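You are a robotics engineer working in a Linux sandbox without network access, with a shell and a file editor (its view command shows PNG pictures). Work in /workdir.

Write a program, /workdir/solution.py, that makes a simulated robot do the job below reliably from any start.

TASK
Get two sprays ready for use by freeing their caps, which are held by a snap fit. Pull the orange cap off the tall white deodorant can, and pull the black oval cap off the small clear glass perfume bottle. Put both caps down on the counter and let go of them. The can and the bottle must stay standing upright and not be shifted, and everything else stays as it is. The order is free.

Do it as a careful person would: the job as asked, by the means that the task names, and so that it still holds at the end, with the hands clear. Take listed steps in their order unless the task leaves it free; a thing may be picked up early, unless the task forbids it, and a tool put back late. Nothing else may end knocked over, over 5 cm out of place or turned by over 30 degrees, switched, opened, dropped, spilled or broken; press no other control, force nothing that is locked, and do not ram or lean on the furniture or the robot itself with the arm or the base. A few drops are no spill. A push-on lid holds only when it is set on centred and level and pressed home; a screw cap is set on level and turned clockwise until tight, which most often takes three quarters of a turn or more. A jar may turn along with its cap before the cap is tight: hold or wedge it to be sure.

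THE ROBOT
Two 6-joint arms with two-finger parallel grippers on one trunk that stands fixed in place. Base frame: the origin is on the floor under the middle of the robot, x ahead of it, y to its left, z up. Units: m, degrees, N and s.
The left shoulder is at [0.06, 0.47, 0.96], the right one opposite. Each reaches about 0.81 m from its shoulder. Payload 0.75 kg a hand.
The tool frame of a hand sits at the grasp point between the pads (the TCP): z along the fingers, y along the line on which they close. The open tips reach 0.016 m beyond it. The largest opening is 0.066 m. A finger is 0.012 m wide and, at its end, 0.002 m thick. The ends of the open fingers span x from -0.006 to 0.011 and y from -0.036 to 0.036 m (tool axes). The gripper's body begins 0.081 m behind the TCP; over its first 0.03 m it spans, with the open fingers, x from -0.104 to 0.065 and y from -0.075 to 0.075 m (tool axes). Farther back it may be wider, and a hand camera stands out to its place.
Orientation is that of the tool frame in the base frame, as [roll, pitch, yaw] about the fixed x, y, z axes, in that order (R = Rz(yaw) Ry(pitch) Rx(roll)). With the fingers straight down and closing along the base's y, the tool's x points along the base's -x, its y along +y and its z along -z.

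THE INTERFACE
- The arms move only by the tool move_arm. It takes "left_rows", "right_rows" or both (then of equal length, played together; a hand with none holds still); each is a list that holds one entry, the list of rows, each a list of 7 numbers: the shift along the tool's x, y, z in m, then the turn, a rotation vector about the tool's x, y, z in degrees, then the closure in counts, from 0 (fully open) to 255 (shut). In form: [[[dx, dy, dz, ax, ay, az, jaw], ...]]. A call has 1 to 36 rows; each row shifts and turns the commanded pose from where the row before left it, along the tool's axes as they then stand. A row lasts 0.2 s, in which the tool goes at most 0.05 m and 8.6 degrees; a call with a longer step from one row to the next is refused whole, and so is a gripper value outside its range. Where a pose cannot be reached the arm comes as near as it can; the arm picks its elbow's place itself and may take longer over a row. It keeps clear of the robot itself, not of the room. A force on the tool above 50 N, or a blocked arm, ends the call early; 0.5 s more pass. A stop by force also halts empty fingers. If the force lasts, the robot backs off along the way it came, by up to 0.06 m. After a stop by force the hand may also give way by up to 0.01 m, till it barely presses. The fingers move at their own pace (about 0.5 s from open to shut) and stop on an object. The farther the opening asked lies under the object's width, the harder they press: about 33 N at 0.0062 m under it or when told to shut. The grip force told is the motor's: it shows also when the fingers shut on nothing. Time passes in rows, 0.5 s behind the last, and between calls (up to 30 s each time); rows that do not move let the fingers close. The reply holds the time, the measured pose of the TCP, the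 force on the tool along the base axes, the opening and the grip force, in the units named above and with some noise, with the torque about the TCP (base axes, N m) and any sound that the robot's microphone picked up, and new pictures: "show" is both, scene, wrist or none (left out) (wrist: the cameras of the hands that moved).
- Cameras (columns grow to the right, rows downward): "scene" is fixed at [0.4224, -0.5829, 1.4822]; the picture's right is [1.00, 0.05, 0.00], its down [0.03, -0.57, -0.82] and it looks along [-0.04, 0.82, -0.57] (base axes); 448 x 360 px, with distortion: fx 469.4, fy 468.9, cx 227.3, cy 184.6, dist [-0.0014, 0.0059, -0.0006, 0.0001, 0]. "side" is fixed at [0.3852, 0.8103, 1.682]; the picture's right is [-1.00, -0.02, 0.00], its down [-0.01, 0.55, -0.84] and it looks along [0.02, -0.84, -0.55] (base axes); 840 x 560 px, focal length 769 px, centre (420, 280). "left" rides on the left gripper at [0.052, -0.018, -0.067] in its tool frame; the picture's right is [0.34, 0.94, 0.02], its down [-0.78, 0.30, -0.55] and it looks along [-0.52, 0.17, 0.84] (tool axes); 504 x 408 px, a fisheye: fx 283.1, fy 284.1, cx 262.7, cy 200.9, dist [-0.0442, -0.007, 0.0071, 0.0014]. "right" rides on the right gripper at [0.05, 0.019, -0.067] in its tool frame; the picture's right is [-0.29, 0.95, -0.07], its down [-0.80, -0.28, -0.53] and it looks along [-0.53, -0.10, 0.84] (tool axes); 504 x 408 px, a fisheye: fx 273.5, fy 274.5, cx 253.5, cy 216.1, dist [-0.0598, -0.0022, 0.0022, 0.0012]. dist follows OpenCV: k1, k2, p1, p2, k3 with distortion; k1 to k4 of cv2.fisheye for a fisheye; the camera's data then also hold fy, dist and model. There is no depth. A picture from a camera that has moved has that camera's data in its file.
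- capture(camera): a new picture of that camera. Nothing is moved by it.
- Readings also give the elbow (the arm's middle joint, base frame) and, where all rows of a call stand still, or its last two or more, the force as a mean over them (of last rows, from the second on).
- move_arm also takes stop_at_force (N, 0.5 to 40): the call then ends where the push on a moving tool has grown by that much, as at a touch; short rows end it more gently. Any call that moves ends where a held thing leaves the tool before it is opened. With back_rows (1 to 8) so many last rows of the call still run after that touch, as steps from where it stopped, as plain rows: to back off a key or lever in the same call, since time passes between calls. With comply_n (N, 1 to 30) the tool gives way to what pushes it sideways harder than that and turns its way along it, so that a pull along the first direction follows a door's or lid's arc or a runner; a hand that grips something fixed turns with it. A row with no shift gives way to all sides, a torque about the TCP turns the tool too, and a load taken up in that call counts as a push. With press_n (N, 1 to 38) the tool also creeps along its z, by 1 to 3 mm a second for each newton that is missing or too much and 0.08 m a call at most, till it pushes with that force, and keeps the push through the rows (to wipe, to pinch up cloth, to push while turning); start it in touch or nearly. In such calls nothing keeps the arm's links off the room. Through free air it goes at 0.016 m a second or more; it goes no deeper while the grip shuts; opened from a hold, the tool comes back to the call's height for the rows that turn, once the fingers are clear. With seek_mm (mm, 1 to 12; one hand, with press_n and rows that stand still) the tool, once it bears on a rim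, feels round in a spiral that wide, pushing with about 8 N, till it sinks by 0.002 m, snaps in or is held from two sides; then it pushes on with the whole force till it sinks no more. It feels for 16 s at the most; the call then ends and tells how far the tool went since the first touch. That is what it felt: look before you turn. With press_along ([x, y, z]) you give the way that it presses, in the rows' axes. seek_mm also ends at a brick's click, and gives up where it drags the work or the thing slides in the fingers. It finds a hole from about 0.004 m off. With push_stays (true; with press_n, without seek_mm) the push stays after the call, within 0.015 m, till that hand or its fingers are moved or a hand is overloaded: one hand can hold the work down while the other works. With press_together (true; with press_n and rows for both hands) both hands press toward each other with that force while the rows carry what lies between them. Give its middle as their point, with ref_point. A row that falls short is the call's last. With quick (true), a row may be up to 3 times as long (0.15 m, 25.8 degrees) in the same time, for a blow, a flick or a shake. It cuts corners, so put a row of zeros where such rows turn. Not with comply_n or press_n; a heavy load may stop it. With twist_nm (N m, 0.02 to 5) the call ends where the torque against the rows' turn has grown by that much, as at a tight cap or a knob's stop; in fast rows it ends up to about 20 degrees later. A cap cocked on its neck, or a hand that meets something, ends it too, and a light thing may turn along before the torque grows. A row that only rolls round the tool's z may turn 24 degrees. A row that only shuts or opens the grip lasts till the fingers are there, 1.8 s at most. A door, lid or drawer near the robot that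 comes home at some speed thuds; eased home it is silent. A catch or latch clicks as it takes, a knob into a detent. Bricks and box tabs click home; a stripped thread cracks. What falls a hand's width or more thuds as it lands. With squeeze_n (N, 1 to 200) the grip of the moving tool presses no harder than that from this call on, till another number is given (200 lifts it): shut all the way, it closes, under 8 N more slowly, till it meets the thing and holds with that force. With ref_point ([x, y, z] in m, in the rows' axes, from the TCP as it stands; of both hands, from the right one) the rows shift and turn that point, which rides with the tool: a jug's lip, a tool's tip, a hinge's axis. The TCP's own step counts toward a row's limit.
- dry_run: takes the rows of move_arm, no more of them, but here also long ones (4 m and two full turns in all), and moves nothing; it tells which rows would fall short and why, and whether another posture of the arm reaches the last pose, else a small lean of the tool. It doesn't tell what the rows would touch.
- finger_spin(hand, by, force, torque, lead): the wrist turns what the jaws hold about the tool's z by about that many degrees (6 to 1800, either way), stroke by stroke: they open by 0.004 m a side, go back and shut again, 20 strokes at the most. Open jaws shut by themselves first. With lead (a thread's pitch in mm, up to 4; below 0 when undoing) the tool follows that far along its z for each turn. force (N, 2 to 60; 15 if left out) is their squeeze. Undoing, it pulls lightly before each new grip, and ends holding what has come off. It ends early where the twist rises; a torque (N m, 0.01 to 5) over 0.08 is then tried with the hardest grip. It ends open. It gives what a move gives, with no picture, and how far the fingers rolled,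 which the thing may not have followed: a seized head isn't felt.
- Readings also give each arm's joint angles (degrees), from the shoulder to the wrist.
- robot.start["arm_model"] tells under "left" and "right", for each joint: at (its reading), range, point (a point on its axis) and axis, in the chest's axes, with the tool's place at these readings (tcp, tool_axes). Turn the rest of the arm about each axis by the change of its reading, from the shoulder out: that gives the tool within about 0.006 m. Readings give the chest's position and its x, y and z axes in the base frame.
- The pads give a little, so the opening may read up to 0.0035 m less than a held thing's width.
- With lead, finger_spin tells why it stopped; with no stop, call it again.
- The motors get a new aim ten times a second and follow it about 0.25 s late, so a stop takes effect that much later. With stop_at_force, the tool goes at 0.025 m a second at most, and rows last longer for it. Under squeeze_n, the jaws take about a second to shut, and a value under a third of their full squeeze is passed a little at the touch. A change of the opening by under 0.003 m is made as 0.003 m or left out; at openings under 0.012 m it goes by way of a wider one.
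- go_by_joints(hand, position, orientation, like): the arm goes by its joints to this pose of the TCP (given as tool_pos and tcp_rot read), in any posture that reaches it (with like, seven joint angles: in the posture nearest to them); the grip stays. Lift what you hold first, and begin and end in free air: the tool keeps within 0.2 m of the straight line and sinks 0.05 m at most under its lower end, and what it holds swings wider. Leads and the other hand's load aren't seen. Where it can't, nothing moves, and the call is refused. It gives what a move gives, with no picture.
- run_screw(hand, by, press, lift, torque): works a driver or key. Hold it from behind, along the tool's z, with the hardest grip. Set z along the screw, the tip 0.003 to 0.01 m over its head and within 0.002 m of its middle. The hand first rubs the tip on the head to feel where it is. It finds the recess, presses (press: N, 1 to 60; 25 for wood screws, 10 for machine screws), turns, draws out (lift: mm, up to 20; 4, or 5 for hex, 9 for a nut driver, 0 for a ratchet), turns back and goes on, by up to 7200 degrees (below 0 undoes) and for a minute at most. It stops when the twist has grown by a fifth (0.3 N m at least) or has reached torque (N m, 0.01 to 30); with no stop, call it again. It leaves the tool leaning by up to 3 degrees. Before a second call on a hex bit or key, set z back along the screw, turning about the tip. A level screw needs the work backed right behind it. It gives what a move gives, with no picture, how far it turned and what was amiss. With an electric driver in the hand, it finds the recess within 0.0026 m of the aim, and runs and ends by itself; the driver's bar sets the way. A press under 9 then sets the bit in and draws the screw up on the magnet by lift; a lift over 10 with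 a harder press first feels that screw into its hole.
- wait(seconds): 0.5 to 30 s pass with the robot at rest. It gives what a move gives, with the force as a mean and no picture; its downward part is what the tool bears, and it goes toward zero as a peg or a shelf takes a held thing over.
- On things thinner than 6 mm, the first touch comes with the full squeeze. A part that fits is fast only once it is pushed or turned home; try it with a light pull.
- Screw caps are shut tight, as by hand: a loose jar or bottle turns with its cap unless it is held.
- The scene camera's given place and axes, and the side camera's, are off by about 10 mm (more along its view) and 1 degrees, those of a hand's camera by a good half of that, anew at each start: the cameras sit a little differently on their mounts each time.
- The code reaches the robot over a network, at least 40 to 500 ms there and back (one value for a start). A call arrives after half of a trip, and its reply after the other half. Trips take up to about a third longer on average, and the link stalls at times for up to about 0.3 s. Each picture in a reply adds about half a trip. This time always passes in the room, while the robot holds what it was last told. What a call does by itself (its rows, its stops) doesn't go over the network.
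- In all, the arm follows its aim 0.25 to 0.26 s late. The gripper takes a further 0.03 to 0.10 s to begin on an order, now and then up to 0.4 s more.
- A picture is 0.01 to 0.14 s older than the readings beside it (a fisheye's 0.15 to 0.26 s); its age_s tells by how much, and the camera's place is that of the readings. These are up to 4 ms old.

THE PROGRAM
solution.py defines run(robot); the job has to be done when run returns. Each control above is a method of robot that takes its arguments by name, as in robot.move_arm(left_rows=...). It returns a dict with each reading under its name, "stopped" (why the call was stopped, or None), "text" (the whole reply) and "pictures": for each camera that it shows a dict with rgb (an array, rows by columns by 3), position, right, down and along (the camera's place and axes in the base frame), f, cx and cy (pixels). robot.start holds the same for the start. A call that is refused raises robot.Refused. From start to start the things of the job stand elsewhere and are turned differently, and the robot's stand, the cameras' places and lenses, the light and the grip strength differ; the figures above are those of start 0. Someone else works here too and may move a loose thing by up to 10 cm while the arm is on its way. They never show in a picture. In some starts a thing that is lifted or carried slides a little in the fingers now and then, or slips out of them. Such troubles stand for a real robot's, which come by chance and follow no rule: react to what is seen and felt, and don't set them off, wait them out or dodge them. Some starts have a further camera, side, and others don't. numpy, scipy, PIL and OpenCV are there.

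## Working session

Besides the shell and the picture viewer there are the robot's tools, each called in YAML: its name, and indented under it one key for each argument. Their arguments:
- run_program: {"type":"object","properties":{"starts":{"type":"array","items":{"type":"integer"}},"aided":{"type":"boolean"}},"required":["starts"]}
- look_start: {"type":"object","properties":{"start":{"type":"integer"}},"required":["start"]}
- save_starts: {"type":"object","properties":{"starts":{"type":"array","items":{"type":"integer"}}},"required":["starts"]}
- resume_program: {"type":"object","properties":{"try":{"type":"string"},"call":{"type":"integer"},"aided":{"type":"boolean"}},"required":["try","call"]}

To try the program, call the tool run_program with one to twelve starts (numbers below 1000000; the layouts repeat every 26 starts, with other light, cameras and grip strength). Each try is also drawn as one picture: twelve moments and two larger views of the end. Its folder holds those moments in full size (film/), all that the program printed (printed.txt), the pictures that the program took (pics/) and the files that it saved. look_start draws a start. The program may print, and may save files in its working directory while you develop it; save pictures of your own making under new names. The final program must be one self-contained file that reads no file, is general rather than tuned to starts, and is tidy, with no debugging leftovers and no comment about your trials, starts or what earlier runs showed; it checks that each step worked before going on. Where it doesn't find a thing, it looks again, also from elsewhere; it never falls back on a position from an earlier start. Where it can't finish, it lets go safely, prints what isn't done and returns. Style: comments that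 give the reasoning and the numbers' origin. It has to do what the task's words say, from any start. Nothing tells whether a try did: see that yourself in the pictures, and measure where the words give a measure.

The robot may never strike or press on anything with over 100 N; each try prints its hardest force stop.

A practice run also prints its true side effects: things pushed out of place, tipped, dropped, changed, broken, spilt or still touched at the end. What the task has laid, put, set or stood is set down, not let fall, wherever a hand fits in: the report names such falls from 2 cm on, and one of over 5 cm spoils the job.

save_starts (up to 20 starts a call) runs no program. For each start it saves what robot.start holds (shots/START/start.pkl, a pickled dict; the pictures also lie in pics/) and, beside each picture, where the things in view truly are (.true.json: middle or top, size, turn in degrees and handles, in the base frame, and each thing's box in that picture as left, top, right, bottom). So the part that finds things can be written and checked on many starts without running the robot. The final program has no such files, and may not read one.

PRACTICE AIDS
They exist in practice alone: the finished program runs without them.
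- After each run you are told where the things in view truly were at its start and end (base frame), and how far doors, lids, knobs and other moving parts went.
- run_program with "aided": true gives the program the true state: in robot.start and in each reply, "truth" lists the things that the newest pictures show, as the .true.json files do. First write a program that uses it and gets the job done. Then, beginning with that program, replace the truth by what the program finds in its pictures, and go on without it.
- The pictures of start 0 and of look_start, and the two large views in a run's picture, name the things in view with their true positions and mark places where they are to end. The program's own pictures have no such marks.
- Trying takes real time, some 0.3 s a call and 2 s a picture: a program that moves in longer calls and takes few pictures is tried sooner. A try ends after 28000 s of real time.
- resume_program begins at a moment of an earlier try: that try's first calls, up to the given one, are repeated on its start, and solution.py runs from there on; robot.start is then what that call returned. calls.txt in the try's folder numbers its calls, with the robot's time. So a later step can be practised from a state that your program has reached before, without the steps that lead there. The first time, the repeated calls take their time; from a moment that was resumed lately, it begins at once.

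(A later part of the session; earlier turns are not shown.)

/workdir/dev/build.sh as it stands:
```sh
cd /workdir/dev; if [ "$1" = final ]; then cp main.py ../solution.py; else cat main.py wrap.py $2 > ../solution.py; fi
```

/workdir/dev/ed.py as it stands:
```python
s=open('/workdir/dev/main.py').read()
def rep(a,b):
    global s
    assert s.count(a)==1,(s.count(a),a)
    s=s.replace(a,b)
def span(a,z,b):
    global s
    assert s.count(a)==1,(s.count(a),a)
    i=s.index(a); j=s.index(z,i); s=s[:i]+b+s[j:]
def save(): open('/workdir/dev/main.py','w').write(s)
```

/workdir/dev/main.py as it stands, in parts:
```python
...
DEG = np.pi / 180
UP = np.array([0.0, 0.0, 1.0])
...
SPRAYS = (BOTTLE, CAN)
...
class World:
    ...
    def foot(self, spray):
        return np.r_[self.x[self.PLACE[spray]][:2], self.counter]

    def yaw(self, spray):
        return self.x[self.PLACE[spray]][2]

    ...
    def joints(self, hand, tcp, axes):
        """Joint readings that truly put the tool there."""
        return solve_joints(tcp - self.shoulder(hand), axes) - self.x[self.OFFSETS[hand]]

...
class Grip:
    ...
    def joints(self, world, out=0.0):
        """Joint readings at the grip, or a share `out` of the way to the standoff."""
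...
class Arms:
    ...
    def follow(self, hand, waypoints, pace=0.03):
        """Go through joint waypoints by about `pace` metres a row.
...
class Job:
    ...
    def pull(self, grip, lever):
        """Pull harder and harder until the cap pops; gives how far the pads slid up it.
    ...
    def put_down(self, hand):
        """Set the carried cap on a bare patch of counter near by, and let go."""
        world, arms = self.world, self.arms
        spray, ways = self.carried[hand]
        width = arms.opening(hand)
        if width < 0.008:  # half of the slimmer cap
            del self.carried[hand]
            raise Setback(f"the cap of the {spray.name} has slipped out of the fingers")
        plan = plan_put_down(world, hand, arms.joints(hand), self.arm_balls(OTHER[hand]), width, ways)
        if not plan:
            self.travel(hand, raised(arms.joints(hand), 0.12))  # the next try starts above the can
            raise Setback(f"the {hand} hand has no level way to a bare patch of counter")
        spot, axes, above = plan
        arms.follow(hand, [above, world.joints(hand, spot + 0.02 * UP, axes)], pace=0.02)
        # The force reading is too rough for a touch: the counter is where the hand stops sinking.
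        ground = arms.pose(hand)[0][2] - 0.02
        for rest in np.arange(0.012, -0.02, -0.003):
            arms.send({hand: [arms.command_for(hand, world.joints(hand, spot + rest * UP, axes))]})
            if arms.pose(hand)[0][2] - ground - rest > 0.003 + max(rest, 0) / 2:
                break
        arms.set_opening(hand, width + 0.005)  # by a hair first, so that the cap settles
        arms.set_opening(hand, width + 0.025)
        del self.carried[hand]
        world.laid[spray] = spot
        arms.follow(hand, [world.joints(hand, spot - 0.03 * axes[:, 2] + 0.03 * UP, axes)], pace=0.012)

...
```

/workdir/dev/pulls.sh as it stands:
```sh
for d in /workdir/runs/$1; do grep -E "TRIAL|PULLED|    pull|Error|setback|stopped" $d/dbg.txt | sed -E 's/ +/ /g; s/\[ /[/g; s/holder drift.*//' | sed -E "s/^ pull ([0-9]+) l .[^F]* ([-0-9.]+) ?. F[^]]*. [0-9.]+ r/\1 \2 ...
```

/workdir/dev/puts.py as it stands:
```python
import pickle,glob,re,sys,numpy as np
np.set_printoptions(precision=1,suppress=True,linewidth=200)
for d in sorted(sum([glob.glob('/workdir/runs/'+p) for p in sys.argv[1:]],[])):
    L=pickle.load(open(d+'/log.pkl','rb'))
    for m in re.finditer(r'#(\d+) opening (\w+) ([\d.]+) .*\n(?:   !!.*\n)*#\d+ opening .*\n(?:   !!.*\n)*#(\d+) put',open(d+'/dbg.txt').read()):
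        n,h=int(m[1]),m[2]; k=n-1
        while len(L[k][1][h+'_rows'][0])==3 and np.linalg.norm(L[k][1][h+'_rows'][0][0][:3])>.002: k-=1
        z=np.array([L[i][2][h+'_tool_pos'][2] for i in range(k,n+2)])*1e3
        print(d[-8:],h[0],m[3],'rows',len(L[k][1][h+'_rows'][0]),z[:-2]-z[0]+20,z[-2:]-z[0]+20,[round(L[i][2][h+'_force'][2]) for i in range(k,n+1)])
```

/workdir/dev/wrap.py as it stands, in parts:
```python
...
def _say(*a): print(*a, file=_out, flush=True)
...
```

```bash
cd /workdir/dev; cat > e.py <<'E'
from ed import *
rep('''        arms.follow(hand, [above, world.joints(hand, spot + 0.02 * UP, axes)], pace=0.02)
''','''        # The last stretch is upright, so that every joint has taken up its friction the right way.
        arms.follow(hand, [above] + [world.joints(hand, spot + h * UP, axes) for h in (0.05, 0.02)],
                    pace=0.02)
''')
rep("np.arange(0.012, -0.02, -0.003)","np.arange(0.012, -0.035, -0.003)")
save()
E
python3 e.py
cat > x_move.py <<'E'

_travel = Job.travel
_done = set()
def _tv(s, hand, goal, wary=False):
    if wary:
        sp = [k for k in SPRAYS if s.arms.heard is s.heard[k]][0]
        if sp not in _done:
            _done.add(sp)
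            _say("MOVE", sp.name)
    return _travel(s, hand, goal, wary)
_uncap = Job.uncap
def _un(s, sp, n):
    if n == 0:
        rng = np.random.default_rng(int(s.robot.start["pictures"]["left"]["rgb"].sum()) + sp.oval)
        a, r = rng.uniform(0, 2 * np.pi), rng.choice([0.015, 0.03, 0.05, 0.075, 0.1])
        s.world.x[s.world.PLACE[sp]] += r * np.cos(a), r * np.sin(a), rng.normal(0, 15) * DEG * sp.oval
        _say("MOVE", sp.name, r, round(a / DEG), s.world.foot(sp) * 1e3, s.world.yaw(sp) / DEG)
    return _uncap(s, sp, n)
Job.uncap = _un
E
sh build.sh dev x_move.py
```

```text
(no output)
```

run_program:
  starts: [2106,2110,2111,2112,2115,2127]
  aided: true

```text
start 2106: the program ran to its end; ended at 296 s after 147 calls; force stops 4, the hardest at 50 N; side effects: none; picture: runs/047_start2106/film.png
truly, at the start (base frame, m): deodorant can middle [0.528, -0.005, 0.957], turned -147.0 degrees; small perfume bottle middle [0.504, -0.12, 0.894], turned -80.0 degrees; black perfume cap middle [0.504, -0.12, 0.941], turned -80.0 degrees; deodorant cap middle [0.528, -0.005, 1.06], turned -147.0 degrees
truly, at the end (base frame, m): deodorant can middle [0.528, -0.002, 0.957], turned -146.0 degrees; small perfume bottle middle [0.505, -0.12, 0.894], turned -80.0 degrees; black perfume cap middle [0.427, -0.107, 0.872], turned -94.0 degrees; deodorant cap middle [0.428, 0.01, 0.88], turned -136.0 degrees
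truly, parts that move: top vanity drawer slides from 0 (shut) to 575 (open) mm: 0 at the start, 0 to 0 on the way, 0 at the end; toothbrush button slides from 0 (shut) to 2 (open) mm: -0 at the start, -0 to -0 on the way, -0 at the end; second vanity drawer slides from 0 (shut) to 575 (open) mm: 0 at the start, 0 to 0 on the way, 0 at the end; deodorant button slides from 0 (shut) to 3 (open) mm: -0 at the start, -0 to -0 on the way, -0 at the end; left vanity cupboard door turns from 0 (shut) to 108 (open) degrees: 0 at the start, 0 to 0 on the way, 0 at the end
Setback: the two hands cannot both get at the perfume bottle where it stands.

start 2110: the program ran to its end; ended at 394 s after 198 calls; force stops 0; side effects: none; picture: runs/047_start2110/film.png
truly, at the start (base frame, m): deodorant can middle [0.396, 0.1, 0.95], turned 1.0 degrees; small perfume bottle middle [0.467, -0.119, 0.887], turned -77.0 degrees; deodorant cap middle [0.396, 0.1, 1.052], turned 1.0 degrees; black perfume cap middle [0.467, -0.119, 0.934], turned -77.0 degrees; hairbrush middle [0.646, -0.068, 0.875], turned -93.0 degrees
truly, at the end (base frame, m): deodorant can middle [0.395, 0.099, 0.95], turned 0.0 degrees; small perfume bottle middle [0.47, -0.119, 0.887], turned -75.0 degrees; deodorant button middle [0.395, 0.099, 1.053], slid to -0.0 (shut 0.0, open 0.003); small perfume button middle [0.47, -0.119, 0.925], slid to -0.0 (shut 0.0, open 0.003); deodorant cap middle [0.517, 0.205, 0.873], turned -10.0 degrees
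truly, parts that move: left vanity cupboard door turns from 0 (shut) to 108 (open) degrees: 0 at the start, 0 to 0 on the way, 0 at the end; top vanity drawer slides from 0 (shut) to 575 (open) mm: 0 at the start, 0 to 0 on the way, 0 at the end; dryer switch slides from 0 (shut) to 16 (open) mm: -0 at the start, -0 to -0 on the way, -0 at the end; second vanity drawer slides from 0 (shut) to 575 (open) mm: 0 at the start, 0 to 0 on the way, 0 at the end; small perfume button slides from 0 (shut) to 3 (open) mm: -0 at the start, -0 to -0 on the way, -0 at the end; third vanity drawer slides from 0 (shut) to 575 (open) mm: 0 at the start, 0 to 0 on the way, 0 at the end; deodorant button slides from 0 (shut) to 3 (open) mm: -0 at the start, -0 to -0 on the way, -0 at the end
Setback: the perfume bottle is no longer where it was.
Setback: the deodorant can is no longer where it was.
Setback: the cap of the deodorant can has not popped; the fingers slid by 0.006 m.

start 2111: the program ran to its end; ended at 394 s after 195 calls; force stops 0; side effects: none; picture: runs/047_start2111/film.png
truly, at the start (base frame, m): deodorant can middle [0.456, 0.146, 0.958], turned 153.0 degrees; small perfume bottle middle [0.466, -0.186, 0.894], turned -103.0 degrees; deodorant cap middle [0.456, 0.146, 1.06], turned 153.0 degrees; black perfume cap middle [0.466, -0.186, 0.941], turned -103.0 degrees
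truly, at the end (base frame, m): deodorant can middle [0.459, 0.147, 0.958], turned 152.0 degrees; small perfume bottle middle [0.468, -0.187, 0.894], turned -103.0 degrees; deodorant button middle [0.458, 0.147, 1.061], slid to -0.0 (shut 0.0, open 0.003); small perfume button middle [0.468, -0.187, 0.933], slid to -0.0 (shut 0.0, open 0.003); black perfume cap middle [0.46, -0.065, 0.872], turned -146.0 degrees; deodorant cap middle [0.487, 0.276, 0.881], turned 144.0 degrees; nail brush middle [0.632, 0.147, 0.88], turned -96.0 degrees
truly, parts that move: top vanity drawer slides from 0 (shut) to 575 (open) mm: 0 at the start, 0 to 0 on the way, 0 at the end; toothbrush button slides from 0 (shut) to 2 (open) mm: -0 at the start, -0 to -0 on the way, -0 at the end; mirror light button slides from 0 (shut) to 3 (open) mm: -0 at the start, -0 to -0 on the way, -0 at the end; make-up mirror head turns from 0 (shut) to 45 (open) degrees: 0 at the start, 0 to 0 on the way, 0 at the end; left vanity cupboard door turns from 0 (shut) to 108 (open) degrees: 0 at the start, 0 to 0 on the way, 0 at the end; small perfume button slides from 0 (shut) to 3 (open) mm: -0 at the start, -0 to -0 on the way, -0 at the end; second vanity drawer slides from 0 (shut) to 575 (open) mm: 0 at the start, 0 to 0 on the way, 0 at the end; deodorant button slides from 0 (shut) to 3 (open) mm: -0 at the start, -0 to -0 on the way, -0 at the end
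Setback: the deodorant can is no longer where it was.
Setback: the cap of the deodorant can has not popped; the fingers slid by 0.034 m.

start 2112: the program ran to its end; ended at 325 s after 157 calls; force stops 0; side effects: none; picture: runs/047_start2112/film.png
truly, at the start (base frame, m): deodorant can middle [0.347, 0.103, 0.949], turned 171.0 degrees; small perfume bottle middle [0.48, -0.094, 0.886], turned -91.0 degrees; deodorant cap middle [0.347, 0.103, 1.052], turned 171.0 degrees; black perfume cap middle [0.48, -0.094, 0.933], turned -91.0 degrees; hairbrush middle [0.603, 0.033, 0.875], turned -126.0 degrees
truly, at the end (base frame, m): deodorant can middle [0.346, 0.105, 0.95], turned 172.0 degrees; small perfume bottle middle [0.483, -0.095, 0.886], turned -90.0 degrees; deodorant button middle [0.346, 0.105, 1.053], slid to -0.0 (shut 0.0, open 0.003); small perfume button middle [0.483, -0.095, 0.924], slid to -0.0 (shut 0.0, open 0.003); black perfume cap middle [0.488, 0.12, 0.864], turned 35.0 degrees; nail brush middle [0.573, 0.3, 0.872], turned -103.0 degrees; deodorant cap middle [0.397, 0.01, 0.872], turned 163.0 degrees; yellow sponge middle [0.663, -0.211, 0.868]; hairbrush middle [0.603, 0.033, 0.875], turned -126.0 degrees
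truly, parts that move: dryer switch slides from 0 (shut) to 16 (open) mm: -0 at the start, -0 to -0 on the way, -0 at the end; left vanity cupboard door turns from 0 (shut) to 108 (open) degrees: 0 at the start, 0 to 0 on the way, 0 at the end; toothbrush button slides from 0 (shut) to 2 (open) mm: -0 at the start, -0 to -0 on the way, -0 at the end; mirror light button slides from 0 (shut) to 3 (open) mm: -0 at the start, -0 to -0 on the way, -0 at the end; top vanity drawer slides from 0 (shut) to 575 (open) mm: 0 at the start, 0 to 0 on the way, 0 at the end; second vanity drawer slides from 0 (shut) to 575 (open) mm: 0 at the start, 0 to 0 on the way, 0 at the end; small perfume button slides from 0 (shut) to 3 (open) mm: -0 at the start, -0 to -0 on the way, -0 at the end; deodorant button slides from 0 (shut) to 3 (open) mm: -0 at the start, -0 to -0 on the way, -0 at the end
Setback: the perfume bottle is no longer where it was.
Setback: the deodorant can is no longer where it was.

start 2115: the program ran to its end; ended at 405 s after 200 calls; force stops 0; side effects: none; picture: runs/047_start2115/film.png
truly, at the start (base frame, m): deodorant can middle [0.373, 0.188, 0.955], turned -163.0 degrees; small perfume bottle middle [0.44, -0.059, 0.892], turned -77.0 degrees; deodorant cap middle [0.373, 0.188, 1.057], turned -163.0 degrees; black perfume cap middle [0.44, -0.059, 0.939], turned -77.0 degrees; nail brush middle [0.586, 0.236, 0.877], turned -128.0 degrees
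truly, at the end (base frame, m): deodorant can middle [0.371, 0.186, 0.955], turned -162.0 degrees; small perfume bottle middle [0.441, -0.059, 0.892], turned -78.0 degrees; deodorant button middle [0.371, 0.186, 1.058], slid to -0.0 (shut 0.0, open 0.003); deodorant cap middle [0.485, 0.31, 0.878], turned -177.0 degrees; small perfume button middle [0.441, -0.059, 0.93], slid to -0.0 (shut 0.0, open 0.003); nail brush middle [0.586, 0.236, 0.877], turned -128.0 degrees; black perfume cap middle [0.376, 0.012, 0.883], turned -57.0 degrees; yellow sponge middle [0.605, -0.246, 0.874]
truly, parts that move: top vanity drawer slides from 0 (shut) to 575 (open) mm: 0 at the start, 0 to 0 on the way, 0 at the end; toothbrush button slides from 0 (shut) to 2 (open) mm: -0 at the start, -0 to -0 on the way, -0 at the end; left vanity cupboard door turns from 0 (shut) to 108 (open) degrees: 0 at the start, 0 to 0 on the way, 0 at the end; small perfume button slides from 0 (shut) to 3 (open) mm: -0 at the start, -0 to -0 on the way, -0 at the end; second vanity drawer slides from 0 (shut) to 575 (open) mm: 0 at the start, 0 to 0 on the way, 0 at the end; dryer switch slides from 0 (shut) to 16 (open) mm: -0 at the start, -0 to -0 on the way, -0 at the end; third vanity drawer slides from 0 (shut) to 575 (open) mm: 0 at the start, 0 to 0 on the way, 0 at the end; deodorant button slides from 0 (shut) to 3 (open) mm: -0 at the start, -0 to -0 on the way, -0 at the end
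Setback: the perfume bottle is no longer where it was.
Setback: the deodorant can is no longer where it was.
Setback: the cap of the deodorant can has not popped; the fingers slid by 0.007 m.

start 2127: the program ran to its end; ended at 328 s after 156 calls; force stops 0; side effects: none; picture: runs/047_start2127/film.png
truly, at the start (base frame, m): deodorant can middle [0.466, 0.114, 0.95], turned -36.0 degrees; small perfume bottle middle [0.461, -0.148, 0.886], turned -84.0 degrees; deodorant cap middle [0.466, 0.114, 1.052], turned -36.0 degrees; black perfume cap middle [0.461, -0.148, 0.933], turned -84.0 degrees
truly, at the end (base frame, m): deodorant can middle [0.468, 0.113, 0.95], turned -35.0 degrees; small perfume bottle middle [0.463, -0.149, 0.886], turned -84.0 degrees; deodorant button middle [0.468, 0.113, 1.053], slid to -0.0 (shut 0.0, open 0.003); small perfume button middle [0.463, -0.149, 0.925], slid to -0.0 (shut 0.0, open 0.003); deodorant cap middle [0.457, 0.219, 0.873], turned -28.0 degrees; black perfume cap middle [0.437, -0.069, 0.878], turned -63.0 degrees; nail brush middle [0.619, 0.194, 0.872], turned -39.0 degrees
truly, parts that move: left vanity cupboard door turns from 0 (shut) to 108 (open) degrees: 0 at the start, 0 to 0 on the way, 0 at the end; top vanity drawer slides from 0 (shut) to 575 (open) mm: 0 at the start, 0 to 0 on the way, 0 at the end; small perfume button slides from 0 (shut) to 3 (open) mm: -0 at the start, -0 to -0 on the way, -0 at the end; dryer switch slides from 0 (shut) to 16 (open) mm: -0 at the start, -0 to -0 on the way, -0 at the end; second vanity drawer slides from 0 (shut) to 575 (open) mm: 0 at the start, 0 to 0 on the way, 0 at the end; deodorant button slides from 0 (shut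) to 3 (open) mm: -0 at the start, -0 to -0 on the way, -0 at the end
Setback: the perfume bottle is no longer where it was.
Setback: the deodorant can is no longer where it was.
```

```bash
cd /workdir; for s in 2110 2111 2115 2112 2127; do echo == $s; grep -E "took .* 37.0" runs/047_start$s/dbg.txt | cut -c1-100; sh dev/pulls.sh 047_start$s | awk '/PULLED perf/{p=0} /PULLED deod/{p=1} p' | grep -v setback; done; python3 dev/puts.py '047*'
```

```text
== 2110
#118 took left head -46 pitch 68 h 0.2 short 0.009 so 0 w 37.0 0.036 20.0 [([0.396, 0.1, 0.95], 1.0,
#170 took left head -46 pitch 68 h 0.192 short 0.009 so 0 w 37.0 0.0372 20.3 [([0.396, 0.099, 0.95],
PULLED deod left r 0.51 pitch 68 ff 18 grip 17.7 open 0.036 0.035 
119 0.3 [0.1 -0.1 -0.1] F[4. 15. 8.] 0.0445
120 0.4 [0.3 -0.3 -0.2] F[-3. -10. 9.] 0.0445
121 1.8 [1. -0.5 -0.9] F[6. 21. 10.] 0.0442
122 5.7 [0.9 -0.8 -1.9] F[6. 18. 11.] 0.0442
123 5.4 [1.4 -1.2 -3.7] F[2. 8. 8.] 0.044
PULLED deod left r 0.51 pitch 68 ff 24 pop grip 20.7 open 0.037 0.035 
171 0.1 [0. 0. 0.] F[-3. -9. 8.] 0.0445
172 0.3 [0.1 -0.1 -0.1] F[-2. -10. 9.] 0.0445
173 3.7 [0.8 -0.7 -0.3] F[1. 6. 10.] 0.0442
174 4.7 [0.8 -0.6 -0.4] F[2. 6. 9.] 0.0442
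175 6.8 [0.5 -0.6 -1.3] F[-3. -13. 10.] 0.0442
176 22. [0.2 -0.7 -2.4] F[-3. -13. 11.] 0.044
177 21.9 [0.4 -0.7 -2.7] F[4. 14. 8.] 0.044
== 2111
#36 took right head 90 pitch 36 h 0.027 short 0.004 so 2 w 37.0 0.0358 21.3 [([0.465, -0.187, 0.894]
#107 took left head -42 pitch 64 h 0.2 short 0.009 so 0 w 37.0 0.0364 20.8 [([0.456, 0.146, 0.958], 
#163 took left head -41 pitch 64 h 0.192 short 0.009 so 0 w 37.0 0.0375 21.3 [([0.459, 0.147, 0.958]
PULLED deod left r 0.53 pitch 64 ff 27 grip 15.4 open 0.0364 0.0 
108 0. [0. -0.1 0. ] F[3. 9. 9.] 0.0445
109 0. [0. -0.1 0. ] F[4. 12. 9.] 0.0445
110 0.1 [0. -0.1 0.1] F[8. 22. 10.] 0.0445
111 2.8 [0.3 -0.1 0.3] F[-6. -20. 10.] 0.0445
112 3.8 [1. -0.8 0.3] F[-6. -18. 11.] 0.0445
113 4.8 [1.3 -0.9 0.2] F[-6. -17. 13.] 0.0445
114 34. [0.5 -0.7 -0.2] F[-4. -8. 0.] 0.0445
115 35.1 [0.5 -0.4 -0.4] F[2. 4. 1.] 0.0445
PULLED deod left r 0.53 pitch 64 ff 27 pop grip 20.1 open 0.0372 0.0347 
164 0.7 [0. 0.1 0.1] F[2. 6. 8.] 0.0445
165 1.5 [0.2 0.1 0.1] F[9. 22. 8.] 0.0445
166 2. [0. -0.3 0.1] F[-5. -13. 9.] 0.0445
167 3.8 [0.5 -0.5 0.2] F[1. 6. 11.] 0.0445
168 7.7 [0.9 -0.8 0.5] F[-3. -8. 13.] 0.0445
169 8.3 [1. -0.9 0.5] F[-3. -8. 12.] 0.0445
170 37.3 [0. -0.8 -0.4] F[-7. -18. 14.] 0.0445
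171 39.7 [-0.2 -0.7 0. ] F[-9. -24. 8.] 0.0445
== 2115
#121 took left head -32 pitch 72 h 0.2 short 0.009 so 0 w 37.0 0.036 30.1 [([0.373, 0.188, 0.955], -
#170 took left head -32 pitch 72 h 0.192 short 0.009 so 0 w 37.0 0.0375 28.7 [([0.372, 0.187, 0.955]
PULLED deod left r 0.44 pitch 72 ff 21 grip 25.1 open 0.036 0.0344 
122 0. [0.1 0. 0. ] F[7. 27. 8.] 0.0443
123 0. [0.1 0. 0. ] F[6. 27. 8.] 0.0443
124 1.2 [0. -0.1 0. ] F[5. 15. 9.] 0.0443
125 3. [0.2 -0.3 0.1] F[-0. -8. 11.] 0.0443
126 6.9 [0.1 -0.8 0. ] F[6. 21. 12.] 0.0443
127 6.3 [0.2 -1.2 -0.1] F[6. 28. 8.] 0.0443
PULLED deod left r 0.44 pitch 72 ff 27 pop grip 28.4 open 0.0375 0.0353 
171 0.2 [0. 0.1 0. ] F[6. 20. 8.] 0.0443
172 0.2 [0. 0.1 0. ] F[5. 19. 8.] 0.0443
173 0.4 [0. 0. 0.] F[2. 9. 10.] 0.0443
174 5. [0.6 -1.3 0.5] F[7. 26. 12.] 0.0443
175 6.6 [0.8 -1.3 0.5] F[8. 24. 12.] 0.0443
176 7.6 [0.8 -1.3 0.5] F[5. 19. 13.] 0.0443
177 27.8 [-0.4 -0.8 -0.3] F[-4. -20. 14.] 0.0443
178 28.1 [-0.4 -1. -0.2] F[7. 28. 8.] 0.0443
== 2112
#126 took right head 63 pitch 52 h 0.2 short 0.009 so 0 w 37.0 0.0343 21.9 [([0.346, 0.105, 0.95], 1
PULLED deod right r 0.65 pitch 52 ff 9 pop grip 21.9 open 0.0343 0.0343 
127 -0.1 [1.6 2. 12.8] F[14. 27. 9.] 0.0343
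128 -0.1 [1.8 2.2 16.5] F[-8. -18. -11.] 0.0343
== 2127
#128 took left head -41 pitch 52 h 0.2 short 0.009 so 0 w 37.0 0.034 25.2 [([0.466, 0.115, 0.95], -3
PULLED deod left r 0.55 pitch 52 ff 21 pop grip 25.1 open 0.034 0.034 
129 0.1 [0.1 0.1 0.1] F[13. 11. 8.] 0.0444
130 0.2 [0.3 0.3 0.2] F[10. 8. 7.] 0.0444
131 1.4 [1.4 -0.5 1.5] F[-7. -6. 10.] 0.0444
132 2. [2.1 -1. 1.8] F[5. 4. 13.] 0.0444
133 27.8 [2.6 -1.7 0.3] F[-14. -13. 12.] 0.0444
134 27.8 [2.5 -2. 0.2] F[-15. -14. 8.] 0.0444
tart2106 r 0.0388 rows 21 [ 20.   12.7   9.4   6.5   2.4   0.1  -1.5  -4.8  -7.6 -10.7 -13.8 -13.9] [-13.8 -13.8] [6, 7, 7, 6, 5, 5, 6, 6, 6, 7, 7, 8, 0]
tart2106 l 0.0291 rows 19 [20.  13.7 10.7  6.1  2.8  1.6  1.2] [0.7 0.7] [3, 6, 6, 4, 6, 6, 8, -3]
tart2110 l 0.0235 rows 18 [20.  12.6 10.2  6.8  3.7  1.6  1.6] [2.1 1.7] [5, 6, 6, 6, 6, 5, 7, -1]
tart2110 l 0.04 rows 21 [20.  11.3  8.4  4.5  2.  -0.6 -1.1 -1.2] [-0.9 -1.4] [8, 6, 6, 6, 6, 9, 9, 11, -1]
tart2111 l 0.0193 rows 23 [20.  13.2  9.5  5.7  5.9  5.6] [2.5 2.5] [5, 4, 5, 2, 5, 5, 1]
tart2111 l 0.0397 rows 20 [20.  11.9  7.8  5.4  3.1  1.2  0.5] [-4.2 -4.6] [7, 7, 5, 6, 6, 10, 11, 3]
tart2112 l 0.0214 rows 23 [20.  15.1 10.2  6.1  3.2  1.5  0.5] [-2.9 -4.6] [4, 6, 8, 4, 6, 11, 6, 5]
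tart2112 r 0.0393 rows 19 [20.  11.8  8.8  4.9  3.2  0.1  0.  -0.2] [-5.7 -6.8] [6, 5, 6, 5, 5, 5, 7, 10, 6]
tart2115 l 0.0217 rows 16 [20.  12.6  9.2  5.7  3.3 -0.3 -0.4 -0.4] [-5.7 -6.2] [7, 7, 7, 6, 7, 8, 10, 10, 7]
tart2115 l 0.0403 rows 21 [20.  12.3  9.4  6.6  3.6  1.8 -1.1 -3.5 -4. ] [-7.9 -9.2] [7, 7, 7, 6, 7, 7, 6, 9, 13, 7]
tart2127 l 0.0222 rows 17 [20.  12.7  9.9  6.7  3.6 -0.5 -3.1 -3.9 -4.3] [-4.4 -4.4] [6, 6, 5, 6, 6, 6, 6, 6, 7, 1]
tart2127 l 0.039 rows 19 [20.  11.8  9.3  5.8  3.7 -0.9 -2.9 -3.2 -2.8] [-2.9 -3.2] [7, 6, 6, 7, 7, 7, 6, 10, 11, -2]
```

```bash
cd /workdir; grep -vE "    cap|stops so far: [0-9]+, the hardest at 50 N$" runs/047_start2106/dbg.txt | cut -c1-210 | head -60
```

```text
#12 survey [('perfume bottle', array([ 505.5, -119.7,  862.3]), 103), ('deodorant can', array([530.2,  -4.8, 862.3]), 0)] mount [0.99, 1.0] off [-0.1 -0.2 -0.3  0.1 -1.1 -1.9 -0.3 -0.1 -0.1  0.   0.1 -1.2] [-0.
MOVE perfume bottle 0.075 353 [ 580.  -128.2  862.3] 100.89342474859012
#22 survey [('perfume bottle', array([ 505.5, -120.7,  863.2]), 101), ('deodorant can', array([529.6,  -5.8, 863.2]), 0)] mount [0.99, 1.0] off [-0.2 -0.3 -0.3  0.2 -1.2 -1.9 -0.3 -0.1 -0.1 -0.   0.2 -1.3] [-0.
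MOVE deodorant can 0.015 280 [532.4 -20.6 863.2] 0.0
plan deodorant can hold left head -98 pitch 18 h 0.07 short 0.006 so 0 w 46.0 | pull right head 44 pitch 52 h 0.192 short 0.009 so 0 w 37.0 gaps 44 49 50 4s
#37 opening left 0.06 0.06
#38 slid left [-0.6  0.6 -1.3]
#38 settle left 0.64 [-0.6  0.6 -1.3] [-0.   0.2 -0.2] q [-29.7  53.2  55.4 -79.3  62.  103. ] [-23.0, 14.0, 3.8]
#40 took left head -94 pitch 18 h 0.07 short 0.006 so 0 w 46.0 0.0448 21.8 [([0.527, -0.005, 0.958], -147.0, 0), ([0.526, -0.005, 1.06], -147.0, 0)]
#41 opening right 0.051 0.051
#42 opening right 0.051 0.051
#43 slid right [ 0.8  1.4 -1.9]
#45 settle right 0.83 [-0.  -1.2 -0.9] [-0.3  0.4 -0.1] q [44.7 41.9 33.   0.4 67.9  0.9] [4.2, 3.1, -4.2]
#48 took right head 46 pitch 52 h 0.192 short 0.009 so 0 w 37.0 0.0367 22.5 [([0.527, -0.005, 0.957], -147.0, 0), ([0.527, -0.005, 1.06], -147.0, 0)]
   !! 54 stops so far: 1, the hardest at 50 N | stopped in row 2 (right hand): the force on the tool passed its limit at 50 N (the readings are from after the stop); the commanded pose is now the measured one
   !! 56 stops so far: 2, the hardest at 50 N | stopped in row 3 (right hand): the force on the tool passed its limit at 50 N (the readings are from after the stop); the commanded pose is now the measured one
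   !! 57 stops so far: 3, the hardest at 50 N | stopped in row 3 (right hand): the force on the tool passed its limit at 50 N (the readings are from after the stop); the commanded pose is now the measured one
   !! 58 stops so far: 4, the hardest at 50 N | stopped in row 4 (right hand): the force on the tool passed its limit at 50 N (the readings are from after the stop); the commanded pose is now the measured one
PULLED deod right r 0.68 pitch 52 ff 39 pop grip 20.2 open 0.0358 0.0338 holder drift [0.3 2.7 0.1]
    pull 49 l [0.7 1.1 0.9] F[ 3. -2.  9.] 0.0448 r [-0.1  0.2  3.6] F[15. 15.  1.] 0.0358
    pull 50 l [0.2 0.6 1. ] F[ 3. -1.  8.] 0.0448 r [-0.7 -0.6  4.8] F[-18. -17. -22.] 0.0354
    pull 51 l [1.3 1.8 0.4] F[ 6. -3.  8.] 0.0448 r [0.2 0.4 4.6] F[12. 12. -4.] 0.0353
    pull 52 l [1.2 1.8 0.3] F[ 7. -3. 11.] 0.0448 r [-0.2  1.3  7.4] F[-16. -16. -26.] 0.0343
    pull 53 l [1.2 1.9 0.3] F[ 7. -4. 11.] 0.0448 r [-0.7  2.1  7.4] F[22. 24. -0.] 0.0343
    pull 54 l [1.6 1.9 0.2] F[-6.  3. -0.] 0.0448 r [-0.5  3.8  7.7] F[-20. -20. -14.] 0.0343
    pull 55 l [1.7 2.7 0.5] F[ 2. -1.  7.] 0.0448 r [-2.   6.   8.1] F[ 10.  13. -21.] 0.0344
    pull 56 l [1.6 2.5 3.6] F[ 5. -4.  0.] 0.0448 r [-3.3  7.  11.8] F[-13. -13. -10.] 0.0346
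    pull 57 l [1.4 1.9 2.1] F[ 1. -1. -1.] 0.0448 r [-4.3  8.1 10.3] F[-9. -8. -7.] 0.0346
    pull 58 l [1.  1.9 1.6] F[-3. -0. -1.] 0.0448 r [-4.6  8.3 10.4] F[ -9. -10.  -7.] 0.0346
    pull 59 l [0.8 2.5 0.2] F[ 8. -5. 11.] 0.0448 r [-6.  -5.1 90.1] F[10. 12.  2.] 0.0338
    pull 60 l [0.3 2.7 0.1] F[11. -7.  0.] 0.0448 r [ -6.7  -6.1 103. ] F[ 1.  2. -3.] 0.0338
#74 opening right 0.0388 0.0388
#75 opening right 0.0588 0.0587
#76 put [425.    0.  895.8] [914.5 912.2 910.6 907.3 904.5 901.4 898.3 898.2 898.3 898.3] [([0.527, -0.002, 0.958], -146.0, 1), ([0.428, 0.01, 0.88], -136.0, 0)]
#81 opening left 0.06 0.0598
loose deodorant can 2 True [429.8  15.9 873.1]
loose deodorant can 6 True [430.2  15.8 873.3]
#93 survey [('perfume bottle', array([ 508. , -112.3,  864.2]), 103), ('deodorant can', array([531.9,  -5.2, 864.2]), 0)] mount [0.99, 1.0] off [-0.1 -0.6 -0.5  0.6 -0.6 -2.6 -0.5  0.4  0.4  0.5 -1.  -2.2] [ 0.
plan perfume bottle hold right head 0 pitch 34 h 0.027 short 0.004 so 0 w 23.0 | pull left head -132 pitch 20 h 0.085 short 0.0 so 0 w 25.2 gaps 42 28 10 8s
#111 opening right 0.037 0.0367
#112 slid right [-0.  -0.8 -0.9]
#112 settle right 0.29 [-0.  -0.8 -0.9] [-0.   0.1  0.1] q [  21.3   41.9   75.5   62.4   66.9 -107.2] [-18.3, -8.0, 3.1]
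#114 took right head 0 pitch 34 h 0.027 short 0.004 so 0 w 23.0 0.0218 22.3 [([0.505, -0.119, 0.894], -80.0, 0), ([0.505, -0.119, 0.941], -80.0, 0)]
#115 opening left 0.0396 0.0397
#116 opening left 0.0396 0.0397
#117 slid left [ 0.2 -0.4 -2.3]
#119 settle left 0.83 [ 0.   0.1 -1.3] [ 0.3  0.3 -0.2] q [-59.8  55.3  47.2  69.3  31.9 -76.1] [9.9, -19.1, -7.7]
#122 took left head -130 pitch 20 h 0.085 short 0.0 so 0 w 25.6 0.0242 22.7 [([0.505, -0.119, 0.894], -80.0, 0), ([0.505, -0.119, 0.941], -80.0, 0)]
PULLED perf left r 0.74 pitch 20 ff 18 pop grip 23.1 open 0.0242 0.0241 holder drift [ 0.3 -0.8 -0.1]
    pull 123 l [-0.2 -0.2 -0.1] F[-7. 11. -4.] 0.0242 r [-0.1  0.1  0. ] F[4. 3. 8.] 0.0218
    pull 124 l [-0.1 -0.3  0.2] F[ 0. -2. -6.] 0.0242 r [0.  0.  0.3] F[4. 2. 9.] 0.0218
    pull 125 l [ 0.  -0.5  0.5] F[ -0.   0. -10.] 0.0242 r [ 0.  -0.2  0.8] F[ 2.  1. 10.] 0.0218
    pull 126 l [ 1.4 -2.5 36.6] F[-2.  4. -7.] 0.0242 r [ 0.3 -0.8 -0.1] F[13.  4. 12.] 0.0218
    pull 127 l [ 1.4 -2.5 36.8] F[ 0. -2. -2.] 0.0241 r [ 0.3 -0.8 -0.1] F[5. 2. 9.] 0.0218
#136 opening left 0.0291 0.0289
#137 opening left 0.0491 0.049
#138 put [ 425.  -105.   895.3] [983.  909.1 902.8 899.8 895.2 891.9 890.7 890.3 889.8 889.8] [([0.505, -0.12, 0.894], -80.0, 0), ([0.427, -0.107, 0.872], -94.0, 92)]
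#142 opening right 0.037 0.0368
loose perfume bottle 2 True [ 425.3 -106.5  873.2]
#147 survey [('perfume bottle', array([ 505.6, -120.6,  864.2]), 100), ('deodorant can', array([529.7,  -8. , 864.2]), 0)] mount [0.99, 1.0] off [-0.5 -0.4 -0.3  0.5 -1.  -2.4 -0.2  0.3  0.1  0.1 -0.1 -1.5] [-0
```

```bash
cd /workdir/dev; cat > ptab.py <<'E'
import glob,re,sys
R=[]
for d in sorted(sum([glob.glob('/workdir/runs/'+p) for p in sys.argv[2:]],[])):
    t=open(d+'/dbg.txt').read()
    for m in re.finditer(r'settle \w+ [^\n]* q \[([^\]]*)\][^\n]*\n(?:   !!.*\n)*#\d+ took (\w+) head (\S+) pitch (\d+) h (\S+) short (\S+).*\n((?:   !!.*\n)*)PULLED '+sys.argv[1]+r' \w+ r (\S+) pitch \d+ ff (\d+) (\w*) grip (\S+) open (\S+) (\S+).*\n((?:    pull.*\n)*)',t):
        z=[float(re.search(m[2][0]+r' \[([^\]]*)\]',l[8:])[1].split()[2]) for l in m[14].splitlines()]
        F=[sum(float(x)**2 for x in re.search(m[2][0]+r' \[[^\]]*\] F\[([^\]]*)\]',l[8:])[1].split())**.5 for l in m[14].splitlines()]
        R.append((int(m[4]),f"{d[14:]} {m[2][0]} h {m[5]} r {m[8]} elbow {m[1].split()[2]} ff {m[9]} {m[10]} grip {m[11]} open {m[12]} {m[13]} slid {z[-3] if len(z)>2 else 0} maxF {max(F):.0f} stops {m[7].count('stopped')}"))
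for r in sorted(R): print(*r)
E
python3 ptab.py deod '037*' '04[4-7]*'
```

```text
44 046_start2103 l h 0.192 r 0.58 elbow 86.9 ff 30 pop grip 31.1 open 0.0376 0.0376 slid 5.9 maxF 22 stops 0
48 037_start2080 r h 0.192 r 0.67 elbow 45.4 ff 12 pop grip 18.9 open 0.0375 0.0375 slid 0.1 maxF 34 stops 0
48 037_start2083 l h 0.192 r 0.64 elbow 58. ff 24 pop grip 30.5 open 0.0371 0.0371 slid 1.0 maxF 30 stops 0
48 045_start2091 r h 0.192 r 0.69 elbow 36.1 ff 9 pop grip 31.6 open 0.0359 0.0359 slid 0 maxF 29 stops 0
48 045_start2096 r h 0.192 r 0.67 elbow 38.5 ff 12  grip 26.7 open 0.0362 0.036 slid 6.9 maxF 12 stops 0
48 045_start2096 r h 0.2 r 0.67 elbow 34.8 ff 9  grip 26.5 open 0.0355 0.0355 slid 0 maxF 36 stops 0
48 045_start2098 r h 0.192 r 0.64 elbow 61.9 ff 15 pop grip 21.8 open 0.0359 0.0357 slid 1.6 maxF 20 stops 0
48 046_start2096 r h 0.192 r 0.67 elbow 38.2 ff 9 pop grip 26.9 open 0.0367 0.0367 slid 0 maxF 26 stops 0
48 046_start2105 r h 0.192 r 0.68 elbow 40.6 ff 21 pop grip 27.7 open 0.0364 0.0356 slid 3.0 maxF 49 stops 0
52 037_start2084 r h 0.192 r 0.67 elbow 34.9 ff 9 pop grip 20.8 open 0.0374 0.0374 slid 0 maxF 38 stops 0
52 044_start2088 l h 0.192 r 0.59 elbow 71.6 ff 21 pop grip 23.9 open 0.0371 0.0367 slid 3.6 maxF 35 stops 0
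52 046_start2099 r h 0.192 r 0.67 elbow 37.1 ff 24 pop grip 29.5 open 0.0357 0.0312 slid 6.3 maxF 40 stops 0
52 047_start2106 r h 0.192 r 0.68 elbow 33. ff 39 pop grip 20.2 open 0.0358 0.0338 slid 10.4 maxF 34 stops 4
52 047_start2112 r h 0.2 r 0.65 elbow 48.1 ff 9 pop grip 21.9 open 0.0343 0.0343 slid 0 maxF 32 stops 0
52 047_start2127 l h 0.2 r 0.55 elbow 82.3 ff 21 pop grip 25.1 open 0.034 0.034 slid 2.0 maxF 26 stops 0
56 037_start2081 r h 0.192 r 0.63 elbow 44.9 ff 21 pop grip 29.4 open 0.0367 0.0365 slid 0.3 maxF 34 stops 0
60 044_start1055 r h 0.192 r 0.61 elbow 59.5 ff 24 pop grip 26.6 open 0.0359 0.0343 slid 6.4 maxF 25 stops 0
60 044_start2090 r h 0.192 r 0.64 elbow 39.2 ff 21 pop grip 31.6 open 0.0357 0.0355 slid 5.5 maxF 45 stops 0
60 045_start2094 l h 0.192 r 0.59 elbow 61.6 ff 12 pop grip 32.8 open 0.0376 0.0376 slid 0.0 maxF 14 stops 0
60 045_start2097 l h 0.192 r 0.55 elbow 74.5 ff 12 pop grip 30.5 open 0.0372 0.0372 slid 0.0 maxF 10 stops 0
60 046_start2098 r h 0.192 r 0.64 elbow 36.6 ff 12 pop grip 21.9 open 0.0363 0.0361 slid 0.1 maxF 16 stops 0
60 046_start2100 r h 0.192 r 0.55 elbow 71.2 ff 12 pop grip 31.4 open 0.0361 0.0361 slid 0.1 maxF 11 stops 0
64 037_start2086 l h 0.192 r 0.48 elbow 89. ff 27 pop grip 28.5 open 0.0368 0.0368 slid 3.6 maxF 27 stops 0
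64 044_start2082 r h 0.192 r 0.58 elbow 58.3 ff 21 pop grip 25.5 open 0.0343 0.0336 slid 1.6 maxF 21 stops 0
64 045_start2093 l h 0.192 r 0.60 elbow 50.4 ff 27 pop grip 26.8 open 0.0367 0.0361 slid 1.5 maxF 29 stops 0
64 046_start2102 r h 0.192 r 0.60 elbow 41.8 ff 9 pop grip 23.9 open 0.0372 0.0372 slid 0 maxF 21 stops 0
64 046_start2104 l h 0.192 r 0.59 elbow 46.9 ff 15 pop grip 31.7 open 0.0344 0.0344 slid 1.2 maxF 22 stops 0
64 046_start2119 l h 0.192 r 0.60 elbow 50.2 ff 30 pop grip 21.4 open 0.0372 0.035 slid 7.0 maxF 43 stops 0
64 047_start2111 l h 0.192 r 0.53 elbow 75.8 ff 27 pop grip 20.1 open 0.0372 0.0347 slid 8.3 maxF 21 stops 0
64 047_start2111 l h 0.2 r 0.53 elbow 74.6 ff 27  grip 15.4 open 0.0364 0.0 slid 4.8 maxF 25 stops 1
68 037_start2082 r h 0.192 r 0.58 elbow 52.4 ff 24 pop grip 27.1 open 0.0365 0.0334 slid 14.1 maxF 25 stops 0
68 037_start2082 r h 0.192 r 0.59 elbow 50.8 ff 33  grip 22.8 open 0.035 0.0 slid 14.9 maxF 36 stops 4
68 037_start2087 l h 0.192 r 0.53 elbow 75.5 ff 24 pop grip 31.7 open 0.0378 0.0374 slid 1.4 maxF 16 stops 0
68 045_start2095 r h 0.192 r 0.60 elbow 43.4 ff 15 pop grip 23.6 open 0.0353 0.0353 slid 0.4 maxF 25 stops 0
68 047_start2110 l h 0.192 r 0.51 elbow 78. ff 24 pop grip 20.7 open 0.037 0.035 slid 6.8 maxF 17 stops 0
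68 047_start2110 l h 0.2 r 0.51 elbow 76.5 ff 18  grip 17.7 open 0.036 0.035 slid 1.8 maxF 15 stops 0
72 037_start2085 l h 0.192 r 0.53 elbow 65.7 ff 30 pop grip 32.9 open 0.0367 0.0367 slid 2.7 maxF 31 stops 0
72 044_start2089 l h 0.192 r 0.44 elbow 92.5 ff 15 pop grip 32.1 open 0.0375 0.0375 slid 0.3 maxF 10 stops 0
72 044_start9 l h 0.192 r 0.44 elbow 92.9 ff 21 pop grip 29.1 open 0.037 0.0368 slid 1.9 maxF 26 stops 0
72 046_start2101 l h 0.192 r 0.55 elbow 57.1 ff 24 pop grip 31.1 open 0.0357 0.0355 slid 1.2 maxF 22 stops 0
72 047_start2115 l h 0.192 r 0.44 elbow 92.3 ff 27 pop grip 28.4 open 0.0375 0.0353 slid 7.6 maxF 22 stops 0
72 047_start2115 l h 0.2 r 0.44 elbow 90.9 ff 21  grip 25.1 open 0.036 0.0344 slid 3.0 maxF 20 stops 0
```

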